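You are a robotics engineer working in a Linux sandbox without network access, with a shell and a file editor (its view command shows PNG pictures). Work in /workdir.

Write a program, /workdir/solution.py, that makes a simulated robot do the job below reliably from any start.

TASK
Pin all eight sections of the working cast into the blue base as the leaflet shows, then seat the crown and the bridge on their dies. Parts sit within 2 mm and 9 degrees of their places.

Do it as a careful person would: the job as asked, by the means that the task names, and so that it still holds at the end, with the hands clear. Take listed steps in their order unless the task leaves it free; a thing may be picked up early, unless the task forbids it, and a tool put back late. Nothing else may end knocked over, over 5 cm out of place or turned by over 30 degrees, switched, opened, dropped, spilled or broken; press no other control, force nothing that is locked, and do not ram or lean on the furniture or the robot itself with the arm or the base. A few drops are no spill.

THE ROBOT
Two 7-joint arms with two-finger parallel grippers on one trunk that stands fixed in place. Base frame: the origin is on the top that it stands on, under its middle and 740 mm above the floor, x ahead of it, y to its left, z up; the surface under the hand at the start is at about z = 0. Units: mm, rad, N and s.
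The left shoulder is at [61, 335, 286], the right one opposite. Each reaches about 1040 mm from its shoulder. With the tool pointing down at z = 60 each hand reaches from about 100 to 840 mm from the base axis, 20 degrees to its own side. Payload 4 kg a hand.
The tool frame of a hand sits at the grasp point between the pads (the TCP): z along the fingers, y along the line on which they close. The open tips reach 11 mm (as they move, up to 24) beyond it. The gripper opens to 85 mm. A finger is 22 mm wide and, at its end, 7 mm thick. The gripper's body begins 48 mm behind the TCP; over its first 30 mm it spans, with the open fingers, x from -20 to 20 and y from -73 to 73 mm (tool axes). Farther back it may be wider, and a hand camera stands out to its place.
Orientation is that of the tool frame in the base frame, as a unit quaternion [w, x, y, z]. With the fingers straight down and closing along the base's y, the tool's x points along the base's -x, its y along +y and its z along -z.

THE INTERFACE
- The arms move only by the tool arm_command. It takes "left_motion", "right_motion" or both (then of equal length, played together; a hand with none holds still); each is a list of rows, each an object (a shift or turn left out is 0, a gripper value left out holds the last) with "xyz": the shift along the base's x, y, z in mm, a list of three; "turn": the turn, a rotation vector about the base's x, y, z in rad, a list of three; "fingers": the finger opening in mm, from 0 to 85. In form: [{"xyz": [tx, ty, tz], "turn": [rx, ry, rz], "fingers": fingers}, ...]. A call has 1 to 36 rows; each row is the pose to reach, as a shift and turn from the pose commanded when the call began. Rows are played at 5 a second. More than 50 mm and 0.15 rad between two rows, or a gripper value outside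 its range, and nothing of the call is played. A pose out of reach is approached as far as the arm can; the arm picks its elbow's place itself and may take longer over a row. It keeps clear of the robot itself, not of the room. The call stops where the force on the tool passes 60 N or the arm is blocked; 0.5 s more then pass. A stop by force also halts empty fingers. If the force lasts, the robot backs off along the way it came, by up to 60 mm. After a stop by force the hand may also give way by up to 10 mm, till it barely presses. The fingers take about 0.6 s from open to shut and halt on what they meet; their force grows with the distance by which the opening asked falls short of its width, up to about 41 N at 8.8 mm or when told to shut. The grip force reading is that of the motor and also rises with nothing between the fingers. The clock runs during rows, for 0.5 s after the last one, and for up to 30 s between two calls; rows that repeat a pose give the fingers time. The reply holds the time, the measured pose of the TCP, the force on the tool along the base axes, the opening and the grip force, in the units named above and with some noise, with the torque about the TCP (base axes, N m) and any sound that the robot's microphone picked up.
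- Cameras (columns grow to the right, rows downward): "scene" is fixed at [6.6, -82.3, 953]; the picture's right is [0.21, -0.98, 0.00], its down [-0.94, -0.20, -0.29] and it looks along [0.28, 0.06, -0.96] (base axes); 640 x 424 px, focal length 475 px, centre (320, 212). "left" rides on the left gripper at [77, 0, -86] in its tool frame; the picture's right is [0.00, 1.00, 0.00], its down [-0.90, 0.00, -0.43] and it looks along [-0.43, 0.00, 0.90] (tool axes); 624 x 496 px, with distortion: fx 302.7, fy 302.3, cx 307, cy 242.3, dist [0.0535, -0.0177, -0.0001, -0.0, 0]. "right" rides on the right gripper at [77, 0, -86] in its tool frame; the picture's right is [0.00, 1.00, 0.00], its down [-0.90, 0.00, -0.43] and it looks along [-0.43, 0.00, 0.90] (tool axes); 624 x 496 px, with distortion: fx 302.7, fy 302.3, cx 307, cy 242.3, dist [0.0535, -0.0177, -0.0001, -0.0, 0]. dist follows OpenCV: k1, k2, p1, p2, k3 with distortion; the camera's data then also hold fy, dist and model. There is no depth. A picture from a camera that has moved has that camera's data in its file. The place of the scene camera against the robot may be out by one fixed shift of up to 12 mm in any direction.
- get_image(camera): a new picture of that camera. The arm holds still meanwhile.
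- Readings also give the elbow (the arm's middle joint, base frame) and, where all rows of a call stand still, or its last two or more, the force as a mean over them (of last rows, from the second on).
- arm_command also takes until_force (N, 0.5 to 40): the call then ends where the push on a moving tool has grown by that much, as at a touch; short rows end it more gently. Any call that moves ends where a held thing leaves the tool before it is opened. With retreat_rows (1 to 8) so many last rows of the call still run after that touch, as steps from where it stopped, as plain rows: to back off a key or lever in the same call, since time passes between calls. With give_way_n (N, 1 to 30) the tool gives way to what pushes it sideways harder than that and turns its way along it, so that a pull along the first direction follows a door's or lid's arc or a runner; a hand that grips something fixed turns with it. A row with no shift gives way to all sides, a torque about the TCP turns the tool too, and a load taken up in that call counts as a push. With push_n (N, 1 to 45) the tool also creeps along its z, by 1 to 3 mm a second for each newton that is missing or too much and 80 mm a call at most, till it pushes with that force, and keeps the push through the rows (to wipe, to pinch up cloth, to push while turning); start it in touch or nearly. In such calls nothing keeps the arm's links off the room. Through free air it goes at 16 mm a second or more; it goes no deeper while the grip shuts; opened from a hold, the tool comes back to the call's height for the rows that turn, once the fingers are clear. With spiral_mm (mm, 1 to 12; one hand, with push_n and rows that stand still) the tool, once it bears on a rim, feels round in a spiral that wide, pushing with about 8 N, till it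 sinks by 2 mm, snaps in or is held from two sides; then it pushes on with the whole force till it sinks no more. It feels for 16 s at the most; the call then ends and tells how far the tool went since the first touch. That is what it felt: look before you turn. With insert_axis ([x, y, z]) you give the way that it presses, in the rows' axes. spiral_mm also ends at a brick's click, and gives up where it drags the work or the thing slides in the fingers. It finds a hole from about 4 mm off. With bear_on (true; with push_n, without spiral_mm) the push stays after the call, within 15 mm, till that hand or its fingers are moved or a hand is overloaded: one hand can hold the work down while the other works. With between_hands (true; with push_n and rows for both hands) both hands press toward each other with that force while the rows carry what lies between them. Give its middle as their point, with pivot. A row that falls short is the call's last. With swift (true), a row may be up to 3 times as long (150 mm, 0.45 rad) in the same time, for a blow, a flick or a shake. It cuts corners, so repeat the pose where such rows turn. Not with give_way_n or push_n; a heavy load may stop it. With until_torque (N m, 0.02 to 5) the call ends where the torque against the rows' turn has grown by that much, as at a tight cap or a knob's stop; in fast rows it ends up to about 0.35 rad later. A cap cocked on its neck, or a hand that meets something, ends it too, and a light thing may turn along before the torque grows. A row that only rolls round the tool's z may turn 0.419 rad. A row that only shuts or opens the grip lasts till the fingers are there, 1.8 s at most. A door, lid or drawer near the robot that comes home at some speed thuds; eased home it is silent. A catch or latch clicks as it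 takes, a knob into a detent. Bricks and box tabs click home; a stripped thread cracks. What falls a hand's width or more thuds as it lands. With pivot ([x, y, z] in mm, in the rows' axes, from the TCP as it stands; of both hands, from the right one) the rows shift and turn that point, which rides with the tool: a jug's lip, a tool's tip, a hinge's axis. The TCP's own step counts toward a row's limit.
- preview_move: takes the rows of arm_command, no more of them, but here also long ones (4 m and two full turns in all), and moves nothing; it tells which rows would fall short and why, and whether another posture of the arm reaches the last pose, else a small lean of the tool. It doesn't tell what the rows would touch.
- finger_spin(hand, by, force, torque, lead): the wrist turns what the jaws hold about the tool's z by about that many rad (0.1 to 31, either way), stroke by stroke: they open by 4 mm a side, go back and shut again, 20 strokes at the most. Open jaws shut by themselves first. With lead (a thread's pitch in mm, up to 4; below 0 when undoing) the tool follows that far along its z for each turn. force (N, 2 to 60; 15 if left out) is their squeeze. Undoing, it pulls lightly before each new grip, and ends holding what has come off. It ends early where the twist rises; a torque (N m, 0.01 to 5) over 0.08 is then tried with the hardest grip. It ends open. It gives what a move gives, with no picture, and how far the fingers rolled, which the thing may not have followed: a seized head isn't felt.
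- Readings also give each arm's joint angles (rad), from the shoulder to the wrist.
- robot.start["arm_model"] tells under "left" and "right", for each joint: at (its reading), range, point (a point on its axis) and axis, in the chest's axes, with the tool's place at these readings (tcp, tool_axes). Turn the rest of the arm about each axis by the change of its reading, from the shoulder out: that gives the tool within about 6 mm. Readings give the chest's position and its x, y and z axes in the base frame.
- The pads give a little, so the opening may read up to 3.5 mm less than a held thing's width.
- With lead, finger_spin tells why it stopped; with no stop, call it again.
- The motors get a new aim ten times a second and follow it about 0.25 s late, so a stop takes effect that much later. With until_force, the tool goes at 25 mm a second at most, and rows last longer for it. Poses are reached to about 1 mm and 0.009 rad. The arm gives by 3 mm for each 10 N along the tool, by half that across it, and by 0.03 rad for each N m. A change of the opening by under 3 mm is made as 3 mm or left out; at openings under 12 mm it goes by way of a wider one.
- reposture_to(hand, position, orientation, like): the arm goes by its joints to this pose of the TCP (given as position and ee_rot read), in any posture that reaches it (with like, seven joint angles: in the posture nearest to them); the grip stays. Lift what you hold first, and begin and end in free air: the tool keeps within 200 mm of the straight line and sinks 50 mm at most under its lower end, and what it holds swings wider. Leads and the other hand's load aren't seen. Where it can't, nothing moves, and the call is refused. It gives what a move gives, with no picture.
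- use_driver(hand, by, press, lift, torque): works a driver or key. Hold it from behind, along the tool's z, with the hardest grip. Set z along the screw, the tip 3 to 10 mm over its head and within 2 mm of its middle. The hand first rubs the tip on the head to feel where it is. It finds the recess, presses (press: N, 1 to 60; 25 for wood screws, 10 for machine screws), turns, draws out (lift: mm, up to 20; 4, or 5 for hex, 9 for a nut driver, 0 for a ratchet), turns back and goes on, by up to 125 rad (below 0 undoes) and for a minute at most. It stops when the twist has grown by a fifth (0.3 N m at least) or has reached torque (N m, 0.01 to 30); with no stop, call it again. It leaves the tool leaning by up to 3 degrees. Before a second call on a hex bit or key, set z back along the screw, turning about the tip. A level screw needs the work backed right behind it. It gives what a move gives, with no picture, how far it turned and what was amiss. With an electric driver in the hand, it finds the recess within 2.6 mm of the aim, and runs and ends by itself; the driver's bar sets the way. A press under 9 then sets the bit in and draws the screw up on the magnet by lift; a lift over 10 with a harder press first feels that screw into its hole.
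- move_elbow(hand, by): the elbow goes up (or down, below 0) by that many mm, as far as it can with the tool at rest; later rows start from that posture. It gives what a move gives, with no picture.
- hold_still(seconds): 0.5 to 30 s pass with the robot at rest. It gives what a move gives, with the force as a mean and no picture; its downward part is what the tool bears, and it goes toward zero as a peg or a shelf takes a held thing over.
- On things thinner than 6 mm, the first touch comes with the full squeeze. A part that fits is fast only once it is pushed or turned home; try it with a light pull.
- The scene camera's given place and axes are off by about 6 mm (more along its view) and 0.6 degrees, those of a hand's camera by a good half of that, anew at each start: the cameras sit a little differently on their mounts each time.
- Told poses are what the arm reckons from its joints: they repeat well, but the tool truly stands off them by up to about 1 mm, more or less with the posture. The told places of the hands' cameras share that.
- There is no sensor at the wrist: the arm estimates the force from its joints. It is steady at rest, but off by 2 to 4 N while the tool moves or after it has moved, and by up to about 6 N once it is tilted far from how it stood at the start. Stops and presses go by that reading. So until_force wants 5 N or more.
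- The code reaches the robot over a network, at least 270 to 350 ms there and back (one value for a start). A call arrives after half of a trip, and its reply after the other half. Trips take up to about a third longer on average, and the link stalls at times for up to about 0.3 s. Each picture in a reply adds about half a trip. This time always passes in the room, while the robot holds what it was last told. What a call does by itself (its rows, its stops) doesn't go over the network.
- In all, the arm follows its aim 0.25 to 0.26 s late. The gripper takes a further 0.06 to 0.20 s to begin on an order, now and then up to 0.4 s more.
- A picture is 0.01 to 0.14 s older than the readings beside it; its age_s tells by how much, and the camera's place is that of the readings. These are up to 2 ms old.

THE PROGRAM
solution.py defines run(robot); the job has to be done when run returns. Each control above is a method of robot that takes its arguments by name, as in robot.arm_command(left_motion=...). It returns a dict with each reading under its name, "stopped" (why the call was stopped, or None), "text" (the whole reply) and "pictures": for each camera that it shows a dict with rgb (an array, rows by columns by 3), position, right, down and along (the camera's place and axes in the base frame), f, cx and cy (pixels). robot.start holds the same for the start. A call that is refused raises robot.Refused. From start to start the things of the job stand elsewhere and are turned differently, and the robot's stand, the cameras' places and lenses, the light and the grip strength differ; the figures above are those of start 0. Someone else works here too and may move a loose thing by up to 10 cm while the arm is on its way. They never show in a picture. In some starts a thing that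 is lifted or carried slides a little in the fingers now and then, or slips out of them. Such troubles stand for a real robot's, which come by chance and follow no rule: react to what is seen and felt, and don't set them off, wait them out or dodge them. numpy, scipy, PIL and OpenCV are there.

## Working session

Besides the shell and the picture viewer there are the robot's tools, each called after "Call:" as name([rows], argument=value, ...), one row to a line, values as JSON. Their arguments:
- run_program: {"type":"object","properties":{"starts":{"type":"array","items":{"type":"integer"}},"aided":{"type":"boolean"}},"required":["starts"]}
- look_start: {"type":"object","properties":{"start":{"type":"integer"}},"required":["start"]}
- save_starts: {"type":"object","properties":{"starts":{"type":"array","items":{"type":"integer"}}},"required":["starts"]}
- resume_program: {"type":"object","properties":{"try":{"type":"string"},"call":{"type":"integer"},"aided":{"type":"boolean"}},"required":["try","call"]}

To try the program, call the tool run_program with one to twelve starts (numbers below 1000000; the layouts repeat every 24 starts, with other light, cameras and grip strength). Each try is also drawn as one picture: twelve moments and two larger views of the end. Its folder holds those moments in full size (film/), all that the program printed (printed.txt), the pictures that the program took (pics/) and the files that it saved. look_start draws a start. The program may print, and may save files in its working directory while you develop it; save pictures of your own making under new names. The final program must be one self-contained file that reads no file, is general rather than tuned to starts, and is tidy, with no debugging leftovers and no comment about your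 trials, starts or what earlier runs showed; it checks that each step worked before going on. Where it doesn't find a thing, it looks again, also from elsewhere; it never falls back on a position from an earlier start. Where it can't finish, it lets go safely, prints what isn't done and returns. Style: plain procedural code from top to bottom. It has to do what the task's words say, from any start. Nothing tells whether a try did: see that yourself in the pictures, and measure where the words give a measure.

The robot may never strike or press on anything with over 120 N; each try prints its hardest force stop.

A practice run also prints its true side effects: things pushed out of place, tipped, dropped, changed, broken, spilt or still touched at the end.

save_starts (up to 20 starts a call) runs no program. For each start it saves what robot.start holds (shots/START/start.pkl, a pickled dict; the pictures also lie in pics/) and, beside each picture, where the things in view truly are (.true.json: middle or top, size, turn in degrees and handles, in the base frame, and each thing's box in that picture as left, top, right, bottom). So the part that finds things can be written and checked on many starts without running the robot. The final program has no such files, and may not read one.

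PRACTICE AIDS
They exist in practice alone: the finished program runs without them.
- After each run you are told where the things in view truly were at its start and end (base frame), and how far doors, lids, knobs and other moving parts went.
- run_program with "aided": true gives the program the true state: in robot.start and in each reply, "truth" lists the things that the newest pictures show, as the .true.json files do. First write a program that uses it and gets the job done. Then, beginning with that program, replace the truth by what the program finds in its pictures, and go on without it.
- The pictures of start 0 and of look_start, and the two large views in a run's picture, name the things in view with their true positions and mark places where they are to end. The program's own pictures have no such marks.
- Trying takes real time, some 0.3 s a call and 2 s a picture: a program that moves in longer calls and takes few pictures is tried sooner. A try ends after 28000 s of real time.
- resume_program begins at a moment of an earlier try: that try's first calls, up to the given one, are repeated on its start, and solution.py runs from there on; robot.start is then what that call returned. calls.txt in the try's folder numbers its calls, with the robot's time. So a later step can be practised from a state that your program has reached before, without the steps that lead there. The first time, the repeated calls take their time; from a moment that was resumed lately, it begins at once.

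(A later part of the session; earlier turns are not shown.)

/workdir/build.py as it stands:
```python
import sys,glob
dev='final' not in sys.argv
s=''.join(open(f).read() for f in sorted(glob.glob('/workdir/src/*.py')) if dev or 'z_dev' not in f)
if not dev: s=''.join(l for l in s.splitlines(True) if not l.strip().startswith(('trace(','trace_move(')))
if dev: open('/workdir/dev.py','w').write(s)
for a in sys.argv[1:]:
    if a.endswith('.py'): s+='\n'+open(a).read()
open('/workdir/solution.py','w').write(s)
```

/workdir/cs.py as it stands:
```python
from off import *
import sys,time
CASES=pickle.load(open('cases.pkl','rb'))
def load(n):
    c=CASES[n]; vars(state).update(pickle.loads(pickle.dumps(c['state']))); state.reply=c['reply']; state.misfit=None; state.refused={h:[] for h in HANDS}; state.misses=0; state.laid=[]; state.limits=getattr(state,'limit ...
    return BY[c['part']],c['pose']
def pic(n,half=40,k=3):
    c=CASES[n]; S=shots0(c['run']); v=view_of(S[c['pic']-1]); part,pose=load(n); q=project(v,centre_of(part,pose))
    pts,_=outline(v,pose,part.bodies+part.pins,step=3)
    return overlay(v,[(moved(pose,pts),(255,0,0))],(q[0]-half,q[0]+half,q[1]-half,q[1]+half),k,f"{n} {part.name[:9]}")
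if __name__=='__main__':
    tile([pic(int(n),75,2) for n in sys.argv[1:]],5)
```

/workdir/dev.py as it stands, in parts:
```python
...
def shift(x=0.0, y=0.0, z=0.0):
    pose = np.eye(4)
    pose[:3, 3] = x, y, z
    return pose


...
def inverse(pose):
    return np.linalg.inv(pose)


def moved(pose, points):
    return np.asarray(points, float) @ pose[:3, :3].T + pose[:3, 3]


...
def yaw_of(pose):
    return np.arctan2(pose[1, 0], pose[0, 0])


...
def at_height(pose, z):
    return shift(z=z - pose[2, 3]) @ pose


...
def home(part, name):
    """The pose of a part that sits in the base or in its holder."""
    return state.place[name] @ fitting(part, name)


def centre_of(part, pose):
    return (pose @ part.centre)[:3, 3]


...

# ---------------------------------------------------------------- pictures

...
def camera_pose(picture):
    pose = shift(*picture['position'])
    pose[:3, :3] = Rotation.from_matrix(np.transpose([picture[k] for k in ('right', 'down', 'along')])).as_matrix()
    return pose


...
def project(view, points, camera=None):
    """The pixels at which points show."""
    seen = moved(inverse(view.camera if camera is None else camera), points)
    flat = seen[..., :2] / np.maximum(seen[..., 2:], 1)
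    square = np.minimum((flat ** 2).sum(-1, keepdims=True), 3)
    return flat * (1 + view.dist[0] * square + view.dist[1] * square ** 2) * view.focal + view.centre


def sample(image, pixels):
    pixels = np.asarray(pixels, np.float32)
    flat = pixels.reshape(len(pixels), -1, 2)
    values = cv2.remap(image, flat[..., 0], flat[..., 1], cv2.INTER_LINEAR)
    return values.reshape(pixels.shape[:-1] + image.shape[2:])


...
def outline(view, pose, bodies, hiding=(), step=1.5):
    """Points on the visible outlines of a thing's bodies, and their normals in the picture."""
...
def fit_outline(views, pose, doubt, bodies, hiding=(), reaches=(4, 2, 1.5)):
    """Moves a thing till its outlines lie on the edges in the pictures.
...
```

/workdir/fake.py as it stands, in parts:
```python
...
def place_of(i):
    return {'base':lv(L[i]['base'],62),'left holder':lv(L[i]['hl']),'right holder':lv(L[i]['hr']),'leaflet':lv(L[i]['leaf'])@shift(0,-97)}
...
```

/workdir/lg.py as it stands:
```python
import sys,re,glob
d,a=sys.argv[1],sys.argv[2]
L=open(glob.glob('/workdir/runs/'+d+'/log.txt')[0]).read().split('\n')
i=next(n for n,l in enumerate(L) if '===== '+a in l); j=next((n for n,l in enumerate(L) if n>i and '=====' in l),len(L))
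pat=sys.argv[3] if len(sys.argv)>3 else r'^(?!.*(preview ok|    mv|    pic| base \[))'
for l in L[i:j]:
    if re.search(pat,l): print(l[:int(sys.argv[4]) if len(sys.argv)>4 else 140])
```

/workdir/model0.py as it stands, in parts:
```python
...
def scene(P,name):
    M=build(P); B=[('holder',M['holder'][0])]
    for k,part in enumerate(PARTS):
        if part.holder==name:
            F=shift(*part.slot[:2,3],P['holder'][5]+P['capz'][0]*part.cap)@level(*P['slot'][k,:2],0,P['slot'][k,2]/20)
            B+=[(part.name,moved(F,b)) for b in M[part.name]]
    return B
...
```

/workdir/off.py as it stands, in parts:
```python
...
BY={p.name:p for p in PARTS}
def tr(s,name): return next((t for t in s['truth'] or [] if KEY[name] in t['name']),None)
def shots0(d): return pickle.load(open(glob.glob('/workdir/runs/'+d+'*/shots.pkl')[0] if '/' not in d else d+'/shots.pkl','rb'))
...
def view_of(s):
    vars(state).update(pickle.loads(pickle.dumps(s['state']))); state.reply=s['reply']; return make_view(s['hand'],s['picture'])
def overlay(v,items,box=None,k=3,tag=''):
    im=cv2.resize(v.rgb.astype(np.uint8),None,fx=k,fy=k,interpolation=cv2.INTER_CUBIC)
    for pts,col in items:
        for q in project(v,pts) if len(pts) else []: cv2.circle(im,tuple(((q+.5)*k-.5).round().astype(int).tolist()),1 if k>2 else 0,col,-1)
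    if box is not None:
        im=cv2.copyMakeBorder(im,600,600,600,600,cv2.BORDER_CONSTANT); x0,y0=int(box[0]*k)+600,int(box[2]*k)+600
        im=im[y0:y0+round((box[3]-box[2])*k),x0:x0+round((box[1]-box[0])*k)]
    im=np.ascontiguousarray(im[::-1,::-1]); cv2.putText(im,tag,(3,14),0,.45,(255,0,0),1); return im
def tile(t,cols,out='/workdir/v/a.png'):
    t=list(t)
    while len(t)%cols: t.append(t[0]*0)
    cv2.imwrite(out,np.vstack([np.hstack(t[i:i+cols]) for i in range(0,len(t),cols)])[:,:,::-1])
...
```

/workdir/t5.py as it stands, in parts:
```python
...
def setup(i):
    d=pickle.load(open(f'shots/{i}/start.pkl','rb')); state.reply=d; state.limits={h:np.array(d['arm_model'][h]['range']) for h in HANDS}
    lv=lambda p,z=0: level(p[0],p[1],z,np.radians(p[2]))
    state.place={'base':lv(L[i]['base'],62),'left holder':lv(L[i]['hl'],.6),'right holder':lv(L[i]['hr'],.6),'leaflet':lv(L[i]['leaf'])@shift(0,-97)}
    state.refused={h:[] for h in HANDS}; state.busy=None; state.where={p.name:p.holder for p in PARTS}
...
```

```bash
cd /workdir && export OMP_NUM_THREADS=1; python rec.py 030 '' 330
```

```text
52 two-molar section  drop [ 284 -185 137 ] LOST s0.72! #21L 62 [313 -241 11] 90 -74 T[318 -241 11] RELAY l2.1 rf0.57 rf0.5 s0.74 s0.18! #29L 56 [238 -299 11] 90 98 T[234 -300 11] RELAY l0.8 rf0.64 rf0.58! s0.73 s0.23! #37L 52 [238 -300 11] 89 58 T[236 -304 11] RELAY l0.8 rf0.57 rf0.48 s0.73 s0.26! #45L 47 [238 -299 11] 90 -9 T[239 -305 11] RELAY r6 …3 T[243 -298 11] RELAY l0.8 rf0.49 rf0.0
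53 blue die  drop [ 88 -125 136 ] LOST s0.26! #36L 57 [62 -109 26] 2 -42 T[62 -110 23] l1.8! in-0.1
53 crown  drop[ 340 -259 7 34 5 s0.35! #136L 62 [340 -260 5] 96 35 T[340 -261 6] RELAY r3.6!! r4.1!!! r4.3!!! r5.0!!! r6.0!!! r6.2!!! RELAY r6.6!!! r7.0!!! r7.0!!! r7.2!!! r7.3!!! r7.6!!! RELAY r8.7!!!
54 single molar section  drop [196 40 136 ] LOST s0.64! #29L 55 [179 68 28] 3 77 T[179 68 24] l1.0 in0.0
54 blue die  drop [241 109 136 ] LOST s0.25! #52L 51 [241  139 26] 5 -102 T[242 139 23] l1.8! in0.2
54 toothless section  drop [ 152 -132 136 ] LOST s0.65! #65L 64 [178 -79 3] 90 142 T[182 -76 4] RELAY l7.7! rf0.88 rf0.0 s0.64! #73L 61 [300 259 3] 90 88 T[305 259 4] RELAY l2.1 rf0.72 rf0.6 s0.65! #81L 68 [299 260 3] 90 1 T[300 255 4] RELAY l1.9! rf0.71 rf0.69 s0.64! #89L 53 [299 260 3] 90 -97 T[295 260 4] RELAY l6.0! rf0.73 rf0.65 s0.64! #97L 6 [3 …71 4] r6.7 rf0.62 rf0.7 in4.2 l2.5 in6.9
54 green die  drop [210 107 136 ] LOST s0.66! #139L 69 [201 115 25] 110 67 T[205 114 26] r6.3! rf0.6 rf0.48 in4.2 r1.8! in2.3!
55 toothless section  drop [ 344 -295 136 ] LOST s0.7! #49L 61 [379 -276 21] 90 -46 T[376 -279 22] RELAY l4.3 rf1.0 rf0.99 s0.64 s0.29 s0.28! #57L 66 [260 -421 3] 89 20 T[260 -426 4] l6.2 rf0.71 rf0.68 in9.6 in9.3 r2.5 in4.8
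55 bridge  drop [ 317 -279 136 ] LOST s0.63 s0.54 s0.23! #90L 49 [276 -285 3] 0 171 T[277 -286 4] l3.2 rf0.55 rf0.7 in-0.4
55 crown  drop [ 205 -132 136 ] LOST s0.43! #103L 79 [154 -194 3] 0 95 T[155 -195 4] l3.0! rf0.77 rf0.85 in-0.2! NOT! s0.49! #117L 53 [170  -90 24] 76 14 T[170 -92 32] RELAY l6.6 rf0.17 s0.49! #124L 53 [169 -90 24 ] 76 13 T[170 -92 32] RELAY l6.6! rf0.53 rf0.49 s0.43 s0.29 s0.27! #132L 74 [258 -421 3] 0 80 T[259 -421 4] l4.2 rf0.97 rf0.7 …0 T[259 -421 4] l4.2 rf0.97 rf0.72 in0.1
56 two-molar section  drop [ 264 -267 137 ] LOST s0.78! #16L 6 [350  -194 6] 99 -93 T[345 -194 8] RELAY l2.1 rf0.83 rf0.7! s0.78! #24L 56 [299 119 7] 100 89 T[295 120 8] l4.9 rf0.68 rf0.71 in6.7 NOT! s0.71! #38L 7 [268 -231 79] 0 177 T[269 -232 74] l0.8! rf0.73 rf0.7 in1.1
56 single molar section  drop [ 231 -147 136 ] LOST! s0.62 s0.33!! #50L 54 [217 -149 7] 90 108 T[214 -151 6] RELAY
57 two-molar section  drop [ 257 -299 136 ] LOST s0.72!! #24L 58 [290 -380 11] 178 -150 T[290 -380 17] RELAY l6.5 rf0.68 rf0.5! s0.78! #32L 5 [379 178 6] 97 -44 T[375 175 8] RELAY l1.9 rf0.58 rf0.51 s0.78! #40L 71 [380 180 7] 98 90 T[385 181 8] r5.4 rf0.76 rf0.72 in2.1
57 three-tooth section  drop [ 206 -406 136 ] LOST! s0.64 #58L 51 [105 -424 7] 104 176 T[104 -420 8] RELAY r7.1 rf0.69 rf0.71! s0.78! #66L 66 [380 180  7] 105 88 T[383 180 8] r6.5! rf0.73 rf0.73 in3.7
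57 incisor section  drop [156 -23 136 ] LOST s0.66 s0.45! #79L 3 False T[63 49 10]! #82L 62 [65 51 10] 106 -29 T[63 49 10] r8.3 rf0.75 rf0.75 in8.2 l3.3 in0.2
57 toothless section  drop [ 218 -303 136 ] LOST s0.49 s0.2! #105L 44 [222 -260 7] 108 -34 T[225 -257 10] RELAY RELAY RELAY
58 single molar section  drop [ 263 -169 132 ] LOST s0.66! #26L 74 [273 -204 69] 99 40 T[271 -201 70] RELAY r2.0 rf0.71 rf0.76 s0.62! #34L 75 [299 160 7 ] 99 0 T[300 166 8] r5.2 rf0.74 rf0.76 in3.5 NOT! s0.62! #48L 67 [242  -84 31] 2 108 T[243 -84 27] r1.1! rf0.72 rf0.66 in0.0
58 green die  drop [221 -66 136 ] LOST s0.64 s0.2! #81L 62 [256 -135  5] 102 66 T[257 -138 7] RELAY r2.9 rf0.86 rf0.8! s0.68! #89L 68 [290 160  5] 89 67 T[295 160 5] RELAY r1.7! rf0.78 rf0.76 s0.69! #97L 74 [299 160 5] 90 -99 T[296 161 5] r4.8!! r5.1!! r5.6!! r5.6!! r5.6!! l5.8 rf0.83 rf0.83 in4.9 l1.8 in4.6
59 two-molar section  drop [ 299 -348 136 ] LOST s0.76! #21L 61 [303 -388 28] 2 169 T[304 -388 24] r0.9 in-0.2
59 toothless section  drop [ 265 -200 136 ] LOST s0.51! #54L 68 [286  -254 7] 90 -126 T[282 -252 7] r5.5!! r5.6! rf0.83 rf0.87 in2.7 r2.3 in2.7
59 green die  drop [ 86 -114 137 ] LOST! s0.36! #72L 63 [66 -105 26] 2 -12 T[66 -105 23] l1.8 in4.6!
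59 bridge  drop [ 268 -198 136 ] LOST s0.63 s0.39 s0.38! #96L 43 [355 -235 5] 120 122 T[357 -236 4] RELAY r5.8 rf0.37 rf0.36 s0.64 s0.3 s0.22! #104L 5 [442 -459  4 ] 179 -50 T[443 -459 4] RELAY r2.8! rf0.54 rf0.65 s0.67 s0.38 s0.22! #112L 44 [439 -461 5] 81 -135 T[440 -460 4] RELAY r5.2 rf0.29 rf0.24! s0.65 s0.54 s0.33! #120L 53 [440 -459 …4 T[441 -461 4] RELAY r2.8 rf0.43 rf0.54
60 single molar section  drop [ 218 -136 136 ] LOST s0.72! #21L 56 [158 -194 5] 90 -94 T[155 -193 6] RELAY l2.1!! l2.4 rf0.61 rf0.66! #29L 3 False T[-231 120 -734]! s0.51 #40L 3 False T[-231 120 -734] #43L 3 False T[-231 120 -734]!! #49L 3 False T[-231 120 -734]!! #55L 3 False T[-231 120 -734]
61 single molar section  drop [ 246 -146 136 ] LOST s0.72 #26L 54 [162 -177 5] 90 74 T[161 -182 6] RELAY l3.4 rf0.65 rf0.59 s0.72! #34L 45 [159 100  5] 89 -22 T[156 96 6] r5.3 rf0.61 rf0.61 in5.0 NOT! s0.65! #50L 45 [193  -79  29] 2 78 T[194 -79 25] r1.4 rf0.59 rf0.5 in-0.9
61 crown  drop [244 -89 136 ] LOST s0.44! #113L 9 [173 -182  3] 0 117 T[173 -182 4] l5.1! rf0.93 rf0.87 in-0.5
62 two-molar section  drop [ 226 -228 136 ] LOST s0.64! #19L 64 [-29 -187 7 ] 98 103 T[-33 -188 8] l5.0 rf0.67 rf0.77 in6.2 refused! refused! NOT! s0.68! #39L 6 [218 -181 79] 1 176 T[219 -181 74] l2.3 rf0.65 rf0.63 in4.0!
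62 single molar section  drop [202 -3 136 ] LOST s0.65! #55L 63 [202 6 28] 1 -85 T[203 7 24] l1.0 in0.3
62 three-tooth section  drop [ 184 -126 132 ] LOST s0.77!! #67L 77 [122 -296 12] 90 -134 T[122 -295 12] RELAY l16. rf0.7 rf0.68 s0.74! #75L 6 [436 246 12] 90 -11 T[436 244 12] l4.5 rf0.58 rf0.0 s0.77! #83L 68 [406 207 7] 105 -19 T[406 206 8] RELAY l3.0! rf0.72 rf0.62! s0.78! #91L 64 [339 159 7] 105 134 T[342 163 8] r8.0 rf0.72 rf0.74 in4.3
62 blue die  drop [ 190 -179 131 ] LOST s0.66! #109L 58 [334 -188 3] 90 -171 T[335 -184 4] RELAY l5.9 rf0.72 rf0.75! s0.66! #117L 66 [440 240 3] 90 -132 T[438 244 4] r6.1 r7.1 RELAY l2.0 rf0.81 rf0.84 s0.67! #125L 64 [339 159 3] 90 139 T[342 163 4] r5.8 rf0.71 rf0.75 in7.8 l2.4 in-0.0
62 toothless section  drop [ 220 -280 136 ] LOST s0.66! #143L 76 [170 -268 3] 90 -160 T[171 -263 4] RELAY l3.4 l4.1 l4.3! l4.4!! l4.4 l5.3 RELAY l6.9! rf0.83 rf0.73 s0.64! #151L 71 [340  159 3] 90 176 T[341 166 4] l5.7! rf0.77 rf0.7 in6.9 NOT! s0.49! #165L 52 [223 -297 27] 4 78 T[226 -297 21] l2.2 rf0.73 rf0.73 in3.0
62 green die  drop [196 -60 136 ] LOST s0.63 s0.59! #178L 68 [213 -40 5] 90 -128 T[210 -38 6] RELAY l1.7 rf0.74 rf0.65! s0.68! #186L 64 [440 239 5] 90 137 T[443 243 6] r5.8! r7.3!! RELAY l5.3 rf0.75 rf0.82 s0.67! #194L 7 [439 262 5] 91 13 T[439 261 5] l4.9 rf0.75 rf0.76 in8.2 l1.8 in3.9
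63 crown  drop[ 194 5 -147 4 30 5 LOST! s0.4!! #81L 63 [200 -150 3] 0 -129 T[200 -151 4] l4.6! rf0.81 rf0.55 in-0.6 NOT! s0.51! #95L 5 [163 -128 23] 77 163 T[163 -129 32] l6.2 r7.6 rf0.43 rf0.34 in-2.2 NOT! s0.45! #109L 62 [190 -142 3] 0 100 T[190 -143 4] RELAY l8.4! l8.7!! l9.0!! l9.2!! l9.2!! l8.4 rf0.76 rf0.52 s0.41! #117L 81 [258 37  …9 38 4] l2.7!! r2.9 rf0.64 rf0.71 in-0.2
```

```bash
cd /workdir && export OMP_NUM_THREADS=1; ls runs/030_start60 | head; ls runs/030_start60/film | head -3; python lg.py 030_start60 'single molar' . 200 | grep -v 'preview ok' | sed -n '/RELAY/,$p' | head -48 | cut -c1-190 | tail -28; python - <<'E'
import pickle,cv2,glob,numpy as np
ims=[]
for n in (12,0,1,3):
    p=glob.glob(f'/workdir/shots/{n}/pics/*scene.png')
    ims.append(cv2.imread(p[0]))
cv2.imwrite('/workdir/v/a.png',np.vstack([np.hstack(ims[:2]),np.hstack(ims[2:])]))
E
```

```text
calls.txt
film
film.png
log.txt
pics
printed.txt
shots.pkl
solution.py
00_0s.png
01_72s.png
02_91s.png
 313.9     mv l [ 151.8 -191.5   26.6] [ 0.3  0.4 -0.1] F [-2.4, -0.1, 0.7] gap 16.8 0.1  
 315.5     mv l [ 151.8 -191.6   26.7] [ 0.3  0.3 -0. ] F [-2.4, -0.1, 0.8] gap 14.9 20.6  
 317.6     mv l [ 148.8 -190.7   55.4] [-0.3 -0.  -0.2] F [-2.1, 0.1, -2.0] gap 14.9 21.0  
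 322.9     mv l [251.5 211.7 259.6] [-0.1  0.4 -0.4] F [-1.8, -2.2, 0.6] gap 14.9 21.3  
 326.1     mv l [286.9 346.   56. ] [ 1.1  0.6 -0.7] F [1.9, 0.8, -0.2] gap 14.5 20.8  
 330.8     mv l [286.8 346.1  30.1] [1.  0.7 7.4] F [0.0, 2.5, -0.2] gap 14.5 20.7 TOUCH 
 332.8     mv l [285.4 345.1  30.6] [-0.5 -0.3  0.5] F [-2.7, -0.1, -0.2] gap 15.5 0.1  ['heard: thud, thud, thud, thud']
 334.0     mv l [285.4 345.1  30.6] [-0.5 -0.3  0.5] F [-2.6, -0.1, -0.1] gap 20.8 0.1  
 335.7     mv l [288.6 347.3  70.7] [-0.9 -0.4  0.8] F [-2.2, -0.3, -0.6] gap 20.8 0.0  
 341.2     mv l [287.6 346.5 136.1] [-0.5 -0.3  0.1] F [-1.3, 0.5, -0.4] gap 20.8 0.0  
 346.3     mv l [286.8 345.7 136.2] [-0.1 -0.3  0.2] F [-2.4, -0.5, 1.0] gap 20.8 0.1  
 347.9     mv l [286.7 346.  244.3] [-0.2  0.   0.3] F [-1.7, 0.0, -1.1] gap 20.8 0.0  
 349.6     mv l [286.7 346.  244.2] [-0.1  0.   0.1] F [-1.5, 0.0, -1.0] gap 85.1 0.0  
 350.9     mv l [286.7 346.  244.2] [-0.2  0.   0.2] F [-1.6, 0.0, -1.1] gap 85.1 0.0  
 350.9     pic 24
 356.7     mv l [287.  345.8 243.8] [ 0.1 -0.2 -0.2] F [-1.3, 0.2, -0.9] gap 85.1 0.1  
 357.7     mv l [287.  345.8 243.8] [ 0.1 -0.2 -0.2] F [-1.4, 0.1, -0.9] gap 85.1 0.2  
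 359.0     mv l [287.  345.8 243.8] [ 0.1 -0.2 -0.2] F [-1.3, 0.1, -0.9] gap 85.1 0.1  
 359.0     pic 25
 364.9     mv l [286.8 346.3 244. ] [-0.1  0.3  0. ] F [-2.7, 0.1, -0.4] gap 85.1 0.1  
 365.9     mv l [286.7 346.2 244. ] [-0.2  0.2  0. ] F [-2.7, 0.2, -0.4] gap 85.1 0.0  
 367.1     mv l [286.7 346.2 244. ] [-0.2  0.2  0. ] F [-2.6, 0.1, -0.4] gap 85.1 0.0  
 367.1     pic 26
 367.1 base [-0.  0.] [-0.  0.] 0.0 0
 367.1 base [-0.  0.] [-0.  0.] 0.0 0
 367.1 base [-0.  0.] [-0.  0.] 0.0 0
 367.1 preview left hand would fall short: row 10, 11, 12, 13, 14, 15, 16, 17 (row 10: joint 1 at its end (1 is at the shoulder); short by 33.0 mm and 0.279 rad; another posture of the arm r
 371.2     mv l [286.9 345.5 380.2] [ 0.1 -0.6  0.2] F [-1.5, 0.6, -0.5] gap 85.1 0.1  
```

View /workdir/v/a.png

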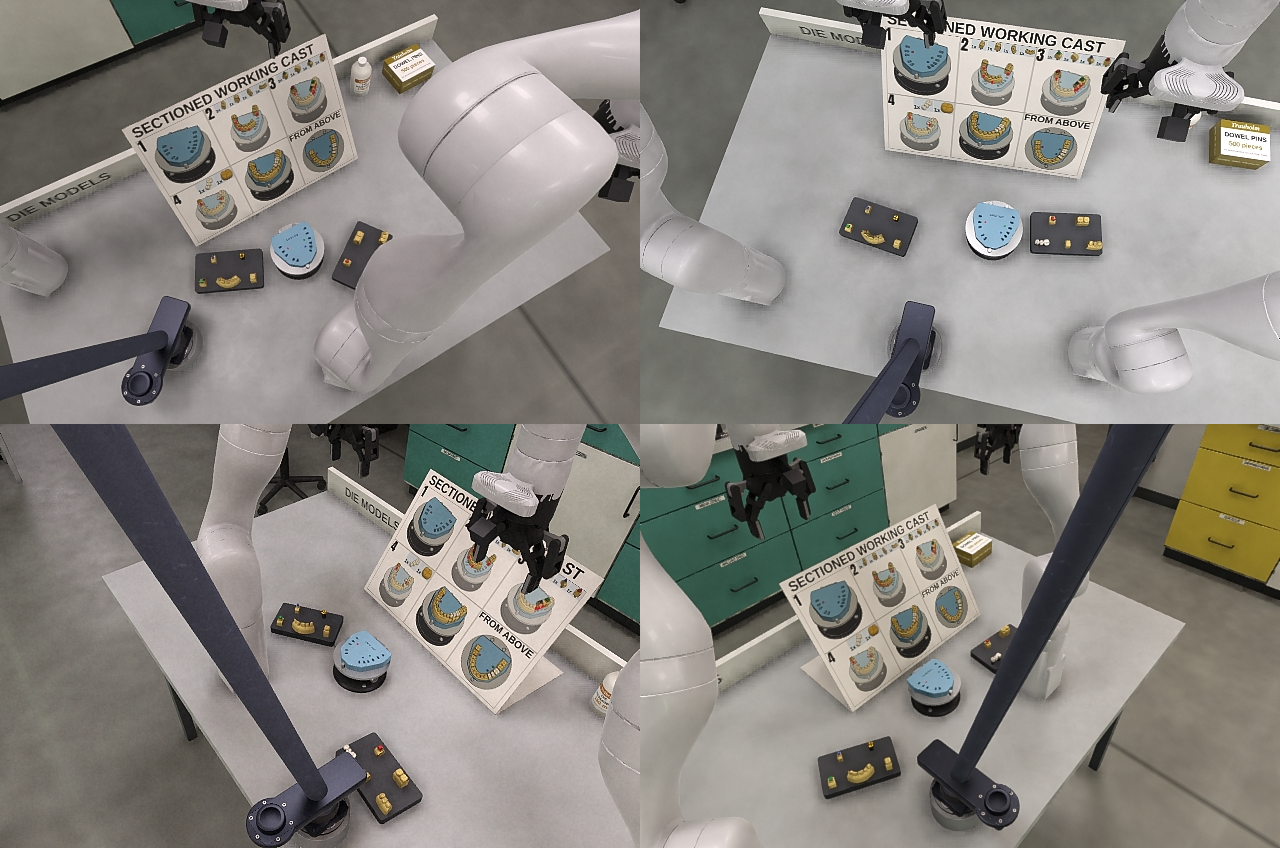

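```bash
cd /workdir && export OMP_NUM_THREADS=1; cat fake.py | head -40; python - <<'E'
import pickle,cv2,glob,json,numpy as np
t=json.load(open(glob.glob('/workdir/shots/12/pics/*scene.true.json')[0]))
for x in (t if isinstance(t,list) else t.get('things',t)): print({k:v for k,v in x.items() if k!='box'} if 'section' not in x['name'] and 'die' not in x['name'] else '',end='')
E
```

```text
"""Offline run of the whole job's planning with a kinematic stand-in for the robot and no vision."""
import os; os.environ['OMP_NUM_THREADS']='1'
import dev,sys
from dev import *
L=pickle.load(open('layouts.pkl','rb')); D0=pickle.load(open('shots/0/start.pkl','rb'))
lv=lambda p,z=0: level(p[0],p[1],z,np.radians(p[2]))
def place_of(i):
    return {'base':lv(L[i]['base'],62),'left holder':lv(L[i]['hl']),'right holder':lv(L[i]['hr']),'leaflet':lv(L[i]['leaf'])@shift(0,-97)}
def rooms(pl):
    state.place=pl; o=[]
    for n in HOLDERS:
        rim=moved(pl[n],HOLDER); sk=moved(pl[n],SKIN[n]); x,y,_=moved(inverse(pl['leaflet']),sk).T
        o+=[min(np.hypot(*(sk-(60,s*330,0)).T[:2]).min() for s in(1,-1)),np.hypot(*sk.T[:2]).min(),np.maximum(-y,np.abs(x)-210).min(),np.hypot(*(sk-pl['base'][:3,3]).T[:2]).min()]
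    return np.reshape(o,(2,4)).min(0)
def random_place(seed):
    g=np.random.default_rng(seed); b=lv(L[g.integers(24)]['base'],0)
    while 1:
        pl={'base':at_height(b,62),'left holder':b@lv((-g.uniform(70,238),g.uniform(-143,50),g.uniform(-40,40))),'right holder':b@lv((g.uniform(70,238),g.uniform(-143,50),g.uniform(-40,40))),
            'leaflet':b@lv((g.uniform(-100,70),g.uniform(160,265),g.uniform(-13,13)))@shift(0,-97)}
        if (rooms(pl)>ROOMS).all() and KDTree(moved(pl['left holder'],SKIN['left holder'])).query(moved(pl['right holder'],SKIN['right holder']))[0].min()>10: return pl
ROOMS=np.min([rooms(place_of(i)) for i in range(24)],0)
NOTES=[]
class Fake:
    class Refused(Exception): pass
    def __init__(s): s.r=dict(D0); s.start=s.r; s.r.update(stopped=None,text='')
    def put(s,hand,p):
        s.r=dict(s.r); s.r[hand+'_position']=p[:3,3].copy(); s.r[hand+'_ee_rot']=np.roll(Rotation.from_matrix(p[:3,:3]).as_quat(),1); return s.r
    def poses(s,kw):
        hand='left' if 'left_motion' in kw else 'right'; a=state.aim[hand]; P=[]
        for r in kw[hand+'_motion']:
            p=turn(*r['turn'])@a; p[:3,3]=a[:3,3]+r['xyz']; P.append(p)
        return hand,a,P
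    def bad(s,hand,a,P):
        lim=state.limits[hand]; b=solve_arm(hand,a)
        for n,p in enumerate(P):
            for q in steps_to(a,p,40):
                j=solve_arm(hand,q)
                if j is None or (j<lim[:,0]-.02).any() or (j>lim[:,1]+.02).any() or (b is not None and np.abs(j-b).max()>2): return n+1,'joint'
                balls=moved(q,GUARD_BALLS[:,:3]); b=j
                for one,other,radius in robot_rods(hand):
{'name': 'zirconia bridge', 'centre': [223.0, -327.0, 32.0], 'size': [28.0, 13.0, 9.0], 'yaw': -9.0, 'tilt': 0, 'foot_top_z': [28.0, 37.0]}{'name': 'leaflet', 'centre': [422.0, -30.0, 133.0], 'size': [420.0, 193.0, 265.0], 'yaw': -43.0, 'tilt': 0, 'foot_top_z': [0.0, 265.0]}
```

```bash
cd /workdir && export OMP_NUM_THREADS=1; cat > t45.py <<'E'
from fake import *
T=[]
for i in range(24):
    D=pickle.load(open(f'shots/{i}/start.pkl','rb')); p=D['pictures']['scene']; pl=place_of(i); b=at_height(pl['base'],0)
    gx,gy=np.meshgrid(np.arange(-800,800,6.),np.arange(450,-600,-6.)); P=moved(b,np.stack([gx,gy,0*gx],-1))
    s=moved(inverse(camera_pose(p)),P); q=s[...,:2]/np.maximum(s[...,2:],1)*p['f']+(p['cx'],p['cy'])
    im=np.ascontiguousarray(sample(p['rgb'],q))
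    for pt in [(0,0,0),(60,330,0),(60,-330,0)]:
        x,y,_=moved(inverse(b),pt); cv2.circle(im,(int((x+800)/6),int((450-y)/6)),3,(255,0,0),-1)
    cv2.rectangle(im,(int((800-330)/6),int((450-60)/6)),(int((800+330)/6),int((450+220)/6)),(0,255,0),1)
    cv2.putText(im,str(i),(3,14),0,.5,(255,255,0),1); T.append(im)
cv2.imwrite('v/a.png',np.vstack([np.hstack(T[i:i+6]) for i in range(0,24,6)])[:,:,::-1])
E
python t45.py
```

```text
(no output)
```

View /workdir/v/a.png

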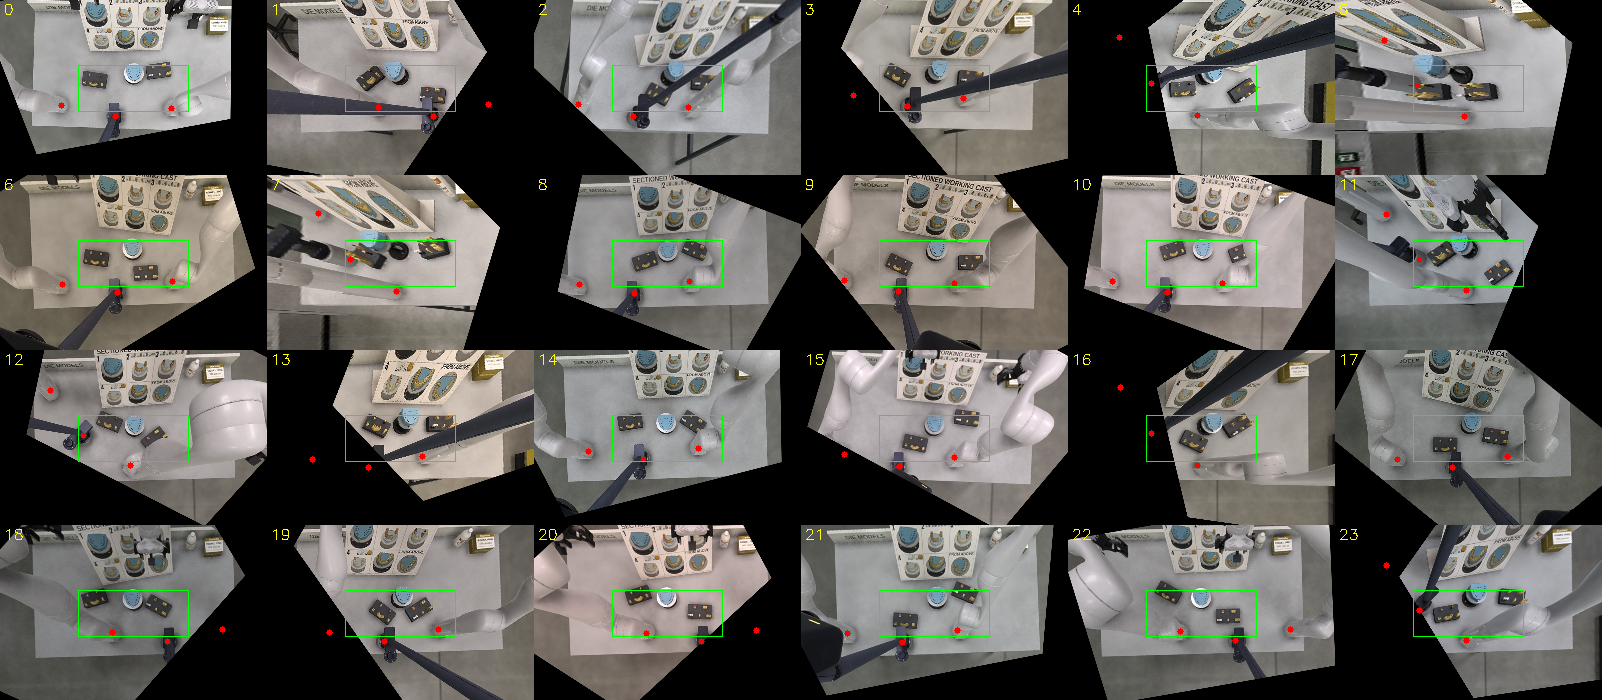

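```bash
cd /workdir && export OMP_NUM_THREADS=1; cp -r src old/src_ctx8; cat ed.py; cat t29.py; python build.py; time python mkcases.py 030 | cut -c1-110 | awk 'NR>0' | grep -E '030_start(52|53|56|57|59|55|63)'
```

```text
def sub(f,a,b):
    s=open(f).read(); assert s.count(a)==1,(f,a,s.count(a)); open(f,'w').write(s.replace(a,b))
def cut(f,a,b,new):
    s=open(f).read(); i=s.index(a); j=s.index(b,i) if b else len(s); open(f,'w').write(s[:i]+new+s[j:])
A='src/a_geometry.py'; B='src/b_things.py'; D='src/d_motion.py'; E='src/e_job.py'; F='src/f_job.py'; C='src/c_vision.py'; Z='src/c_z_loose.py'
from cs import *
import dev
def sim(n):
    part,src=load(n); t=time.time(); o=f'{n} {part.name[:9]}'; box={}
    def transfer(part,source,name,target=None,holds=None):
        nonlocal o
        target=home(part,name) if name else target
        w=plans(holds or grips(part,source,target),source,target)
        if not w: return False
        q=w[0]; state.busy=q.hand; ln=[round(np.degrees(np.arccos(-(p@q.grip)[2,2]))) for p in (source,target)]
        o+=f" -> {name or target[2,:3].round(1)} {q.hand[0]}{q.cost:.1f} {ln[0]}/{ln[1]}° y{np.abs(q.grip[:3,1]).round(1)}".replace('. ',' ').replace('0.','.').replace('  ',' '); box['to']=name,target; return True
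    dev.transfer=transfer
    for k in range(4):
        names=['base',part.holder] if src[2,2]>.8 else [part.holder,'base']
        if not (any(transfer(part,src,nm) for nm in names) or relay(part,src)): o+=' STUCK'; break
        if box['to'][0]: break
        src=box['to'][1]
        if src[2,2]>.9 and part.pins:
            ax=np.cross(src[:3,2],(0,0,1)); ax/=np.linalg.norm(ax); src=shift(*centre_of(part,src)[:2])@on_table(part,turn(*-1.29*ax)@src)
    return o+f' {time.time()-t:.0f}s'
if __name__=='__main__':
    import multiprocessing as mp
    for r in mp.Pool(2).imap(sim,[int(a) for a in sys.argv[1:]]): print(r,flush=True)
30 030_start52 two-molar section [ 313.2 -241.9   11.6] [ 1.   -0.02 -0.02] 21
31 030_start52 two-molar section [ 238.4 -299.9   11.2] [-1.    0.01 -0.  ] 29
32 030_start52 two-molar section [ 200.  -459.9   11.6] [-1.    0.   -0.01] 53
33 030_start53 blue die [  62.1 -109.6   26.5] [ 0.02 -0.09  1.  ] 36
34 030_start53 crown [201.1  -7.    5.8] [ 0.03 -0.98  0.21] 72
35 030_start53 crown [ 340.7 -261.     5.8] [-0.84 -0.3  -0.46] 80
45 030_start55 toothless section [ 379.7 -276.3   21.6] [-1.   -0.07  0.01] 49
46 030_start55 toothless section [ 260.4 -421.1    3.7] [-1.   -0.07  0.02] 57
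47 030_start55 bridge [ 276.4 -285.7    3.5] [-0.01 -0.    1.  ] 90
48 030_start55 crown [ 154.8 -194.3    3.6] [0. 0. 1.] 103
49 030_start55 crown [170.  -90.5  24.1] [0.37 0.9  0.24] 117
50 030_start55 crown [ 258.5 -421.4    3.5] [ 0. -0.  1.] 132
51 030_start56 two-molar section [ 350.  -194.2    6.9] [-0.   -0.99 -0.11] 16
52 030_start56 two-molar section [299.7 119.9   7.3] [ 0.01  0.98 -0.18] 24
53 030_start56 two-molar section [ 268.2 -231.1   79.5] [ 0.01 -0.    1.  ] 38
54 030_start56 single molar section [ 217.6 -149.4    7.3] [ 1.   -0.    0.01] 50
55 030_start57 two-molar section [ 290.4 -380.7   11.3] [ 0.   -0.03 -1.  ] 24
56 030_start57 two-molar section [379.3 178.1   6.8] [ 0.02 -0.99 -0.14] 32
57 030_start57 three-tooth section [ 105.1 -424.1    7.7] [ 0.   -0.97 -0.24] 58
58 030_start57 three-tooth section [380.5 180.    7.5] [-0.01 -0.97 -0.26] 66
59 030_start57 incisor section [65.1 51.7 10.6] [ 0.07 -0.94 -0.32] 82
60 030_start57 toothless section [ 222.5 -260.9    7.3] [ 0.02  0.95 -0.31] 105
67 030_start59 two-molar section [ 303.8 -388.1   28.7] [0.01 0.03 1.  ] 21
68 030_start59 toothless section [ 286.  -254.8    7.6] [ 0. -1. -0.] 54
69 030_start59 green die [  66.1 -105.2   26.3] [-0.   -0.02  1.  ] 72
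70 030_start59 bridge [ 355.7 -235.2    5.6] [ 0.02  0.87 -0.49] 96
71 030_start59 bridge [ 442.5 -459.     4. ] [-0.01 -0.   -1.  ] 104
72 030_start59 bridge [ 502.8 -414.     4. ] [-0.02 -0.   -1.  ] 136
94 030_start63 crown [ 198.8 -148.7    3.6] [-0.  0.  1.] 74
95 030_start63 crown [ 163.7 -128.3   23.7] [0.02 0.98 0.2 ] 95
96 030_start63 crown [ 190.2 -142.3    3.6] [ 0. -0.  1.] 109
97 030_start63 crown [258.9  37.5   3.5] [ 0. -0.  1.] 117
real	3m3.100s
user	5m3.209s
sys	0m9.682s
```

```bash
cd /workdir && export OMP_NUM_THREADS=1; python cs.py 30 31 35 49 95 54 60 70 71 48 94 96 97 50 34; python lg.py 030_start55 crown . 150 | grep -v -E 'preview ok|base \[' | sed -n '/LOOSE/,$p' | sed -n '1,48p' | cut -c1-130
```

```text
1342.0 LOOSE 0.79 (array([ 154.8, -194.3,    3.6]), 0, 95)
1342.0 plan 3.0 left [ 0.  0. -1.] [-0.   -0.   40.51] 11.0 0.0
1342.0 preview left hand would fall short: row 7, 8, 9, 10, 11, 12, 13, 14, 15 (row 7: joint 7 at its end (1 is at the shoulder); 
1351.9     mv l [ 152.3 -181.3  380.7] [-0.2  0.4  0.7] F [2.0, -1.2, -1.5] gap 85.1 0.2  
1363.9     mv l [ 152.7 -181.9  379.8] [ 0.1 -0.2 -0.2] F [1.4, 0.4, 0.3] gap 85.1 0.0  
1367.3     mv l [ 155.1 -193.6  125.5] [0.3 0.6 0.2] F [2.3, -0.8, -0.6] gap 85.1 0.1  
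1369.0     mv l [ 155.1 -193.7  125.8] [0.2 0.3 0.4] F [2.3, -0.8, -0.5] gap 70.3 0.0  
1369.0     pic 104
1369.0 refit [ 0.37  0.23 -0.06] 0.77
1371.0     mv l [ 155.1 -193.7  125.7] [0.2 0.3 0.3] F [2.3, -0.8, -0.5] gap 19.3 0.0  
1372.3     mv l [ 155.2 -194.1  119.9] [ 0.  -0.1 -0.5] F [1.1, 0.3, -1.1] gap 19.3 0.2  
1375.6     mv l [ 155.2 -194.5   61.3] [ 0.  -0.5  0. ] F [1.6, 0.7, 0.4] gap 19.3 0.1  
1375.6     pic 105
1375.6 refit [ 0.02 -0.4  -0.  ] 0.85
1377.4     mv l [ 155.1 -194.5   55.9] [-0.1 -0.1 -0.4] F [1.7, 0.3, -0.4] gap 19.3 0.1  
1379.7     mv l [ 155.  -194.2   25.4] [-0.2  0.2  0.1] F [1.0, 0.1, -2.0] gap 19.3 0.1  
1381.0     mv l [ 155.1 -194.6   25.5] [-0.1 -0.2  0.2] F [1.0, 0.4, -1.7] gap 13.2 0.1  
1382.2     mv l [ 155.1 -194.6   25.5] [-0.1 -0.2  0.2] F [1.0, 0.4, -1.6] gap 10.9 16.9  
1384.5     mv l [ 155.4 -194.7   66.1] [ 0.2 -0.3 -0.2] F [1.4, 0.0, -0.9] gap 10.9 16.8  
1389.6     mv l [ 166.7 -113.4  136.5] [-0.1 -0.3  0.5] F [1.2, -1.0, -0.5] gap 10.9 17.3  
1391.8     mv l [169.3 -92.1  98. ] [-0.5 -0.5  0.3] F [1.5, -0.6, -0.8] gap 10.9 17.2  
1391.8     pic 106
1391.8 held [-0.73 -0.01 -0.  ] [ 0.06  0.01 -0.23] 0.72 0.91
1391.8 locate left holder [-0.03 -0.1   0.  ] -0.01 0.79 0.79
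1394.1     mv l [168.7 -91.9  83.8] [-0.3 -0.1  0.1] F [0.0, -0.3, -1.0] gap 10.9 17.2  
1394.1     pic 107
1394.1 locate left holder [ 0.   -0.04  0.  ] 0.1 0.62 0.62
1396.3     mv l [169.1 -91.5  74.1] [ 0.1  0.3 -0.2] F [2.0, -0.1, -1.6] gap 10.9 16.8  
1401.8     mv l [169.7 -91.8  53.5] [0.7 0.  1.8] F [0.6, -0.1, 2.8] gap 10.9 16.9  
1401.8 LEFT crown [-0.  0.] -0.2 [ 0.13  0.77 -0.23]
1403.9     mv l [169.7 -91.6  53.4] [0.7 0.2 1.7] F [0.7, -0.7, 0.3] gap 12.0 0.0  
1405.1     mv l [169.7 -91.6  53.4] [0.7 0.2 1.7] F [0.7, -0.6, 0.3] gap 17.1 0.1  
1406.9     mv l [169.6 -91.8  92. ] [0.6 0.  0.3] F [1.7, -0.1, -1.1] gap 17.1 0.0  
1408.5     mv l [169.5 -91.7  91.7] [ 0.3  0.1 -0.1] F [1.7, -0.1, -1.1] gap 70.0 0.1  
1408.5     pic 108
1408.5 locate left holder [-0.29  0.16  0.  ] -0.06 0.54 0.55
1408.5 sitting crown 1 [0.28 0.13 0.29 0.46 0.14]
1408.5 preview left hand would fall short: row 6, 7 (row 6: joint 6, 7 at its end (1 is at the shoulder); short by 2.0 mm and 0.31
1412.9     mv l [168.7 -91.4 380.7] [-0.5  0.4  0.7] F [2.1, -0.3, -0.9] gap 70.0 0.0  
1424.4     mv l [169.6 -91.2 379.8] [-0.   0.1 -0.2] F [1.3, -0.6, -0.7] gap 70.0 0.1  
1427.2     mv l [170.  -91.3 136. ] [0.4 0.  0. ] F [0.2, -0.1, -0.2] gap 70.0 0.0  
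1428.5     mv l [169.9 -91.3 136.3] [0.1 0.  0.3] F [0.2, -0.1, -0.2] gap 84.8 0.1  
1429.8     mv l [169.  -91.3 114.2] [-0.6  0.   0.2] F [2.7, 1.1, -0.3] gap 84.8 0.0  
1429.8     pic 109
1435.1     mv l [170.  -91.  135.9] [ 0.4  0.3 -0.1] F [0.0, -0.1, -0.2] gap 84.8 0.2  
1436.5     mv l [169.  -90.9 113.6] [-0.6  0.4 -0.4] F [0.5, 0.8, -0.9] gap 84.8 0.1  
1436.5     pic 110
1442.5     mv l [169.8 -91.4 136.1] [ 0.2 -0.1  0.1] F [1.6, 0.3, -2.3] gap 84.8 0.2  
```

View /workdir/v/a.png

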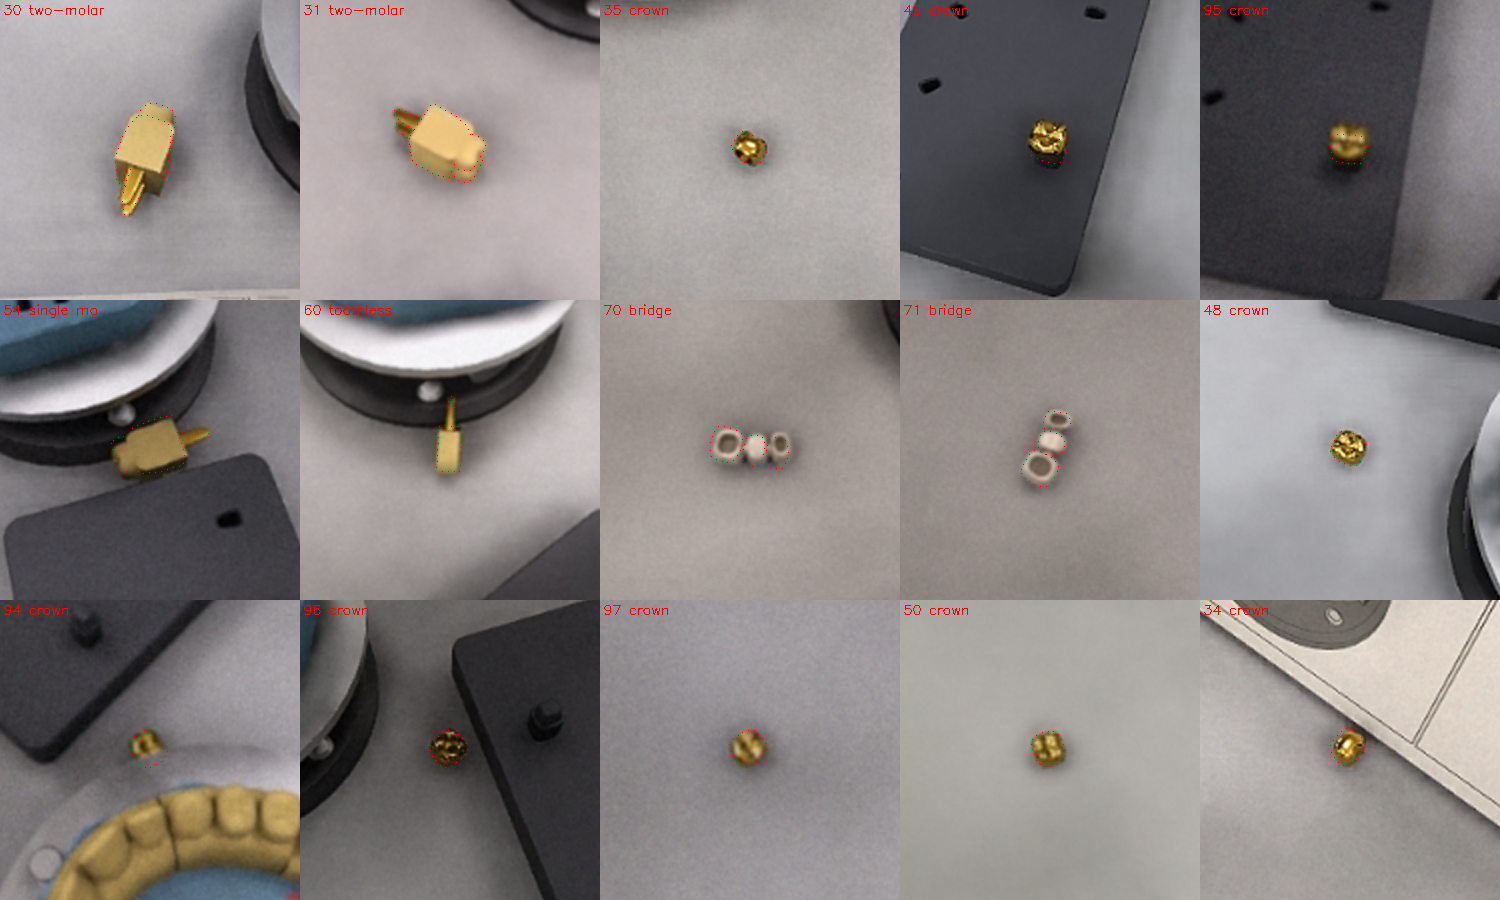

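```bash
cd /workdir && export OMP_NUM_THREADS=1; cat > t46.py <<'E'
from off import *
T=[]
for run,pics in (('030_start55',(100,101,108,109,110,111)),('030_start63',(67,68,86,87,88,89))):
    S=shots0(run)
    for n in pics:
        v=view_of(S[n]); part=BY['crown']; h=home(part,'left holder'); q=project(v,centre_of(part,h))
        pts,_=outline(v,h,part.bodies,step=2.5); t=tr(S[n],'crown')
        T.append(overlay(v,[(moved(h,pts),(255,0,0))],(q[0]-25,q[0]+25,q[1]-25,q[1]+25),5,f"{n} {S[n]['by'][:6]} {t and t['yaw']} {t and t['tilt']} {np.degrees(yaw_of(h)):.0f}"))
        print(n,t and t['centre'],centre_of(part,h).round(1),[round(fit_outline([v],shift(z=z)@h,(.2,.2,.3,.005,.005,.02),part.bodies,(),(2,1.5))[1],2) for z in (0,3,5,7,9)])
tile(T,6)
E
python t46.py
```

```text
100 [155.0, -195.0, 4.0] [169.7 -91.7  31.7] [np.float32(0.24), np.float32(0.24), np.float32(0.21), np.float32(0.1), np.float32(0.07)]
101 [155.0, -195.0, 4.0] [169.7 -91.7  31.7] [np.float32(0.19), np.float32(0.26), np.float32(0.15), np.float32(0.12), np.float32(0.07)]
108 [170.0, -92.0, 32.0] [169.6 -91.6  31.7] [np.float32(0.35), np.float32(0.17), np.float32(0.31), np.float32(0.4), np.float32(0.16)]
109 [170.0, -92.0, 32.0] [169.6 -91.3  31.7] [np.float32(0.41), np.float32(0.31), np.float32(0.17), np.float32(0.14), np.float32(0.09)]
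110 [170.0, -92.0, 32.0] [169.6 -91.3  31.7] [np.float32(0.2), np.float32(0.14), np.float32(0.29), np.float32(0.21), np.float32(0.19)]
111 [170.0, -92.0, 32.0] [169.6 -91.3  31.7] [np.float32(0.27), np.float32(0.33), np.float32(0.21), np.float32(0.09), np.float32(0.12)]
67 [164.0, -129.0, 32.0] [ 163.6 -128.6   31.7] [np.float32(0.18), np.float32(0.24), np.float32(0.24), np.float32(0.23), np.float32(0.11)]
68 [164.0, -129.0, 32.0] [ 163.2 -128.9   31.7] [np.float32(0.27), np.float32(0.12), np.float32(0.12), np.float32(0.26), np.float32(0.04)]
86 [163.0, -129.0, 32.0] [ 163.2 -128.7   31.7] [np.float32(0.26), np.float32(0.27), np.float32(0.08), np.float32(0.1), np.float32(0.23)]
87 [163.0, -129.0, 32.0] [ 162.9 -129.1   31.7] [np.float32(0.26), np.float32(0.24), np.float32(0.15), np.float32(0.2), np.float32(0.15)]
88 [163.0, -129.0, 32.0] [ 162.9 -129.1   31.7] [np.float32(0.25), np.float32(0.17), np.float32(0.27), np.float32(0.17), np.float32(0.13)]
89 [163.0, -129.0, 32.0] [ 162.9 -129.1   31.7] [np.float32(0.11), np.float32(0.11), np.float32(0.11), np.float32(0.24), np.float32(0.18)]
```

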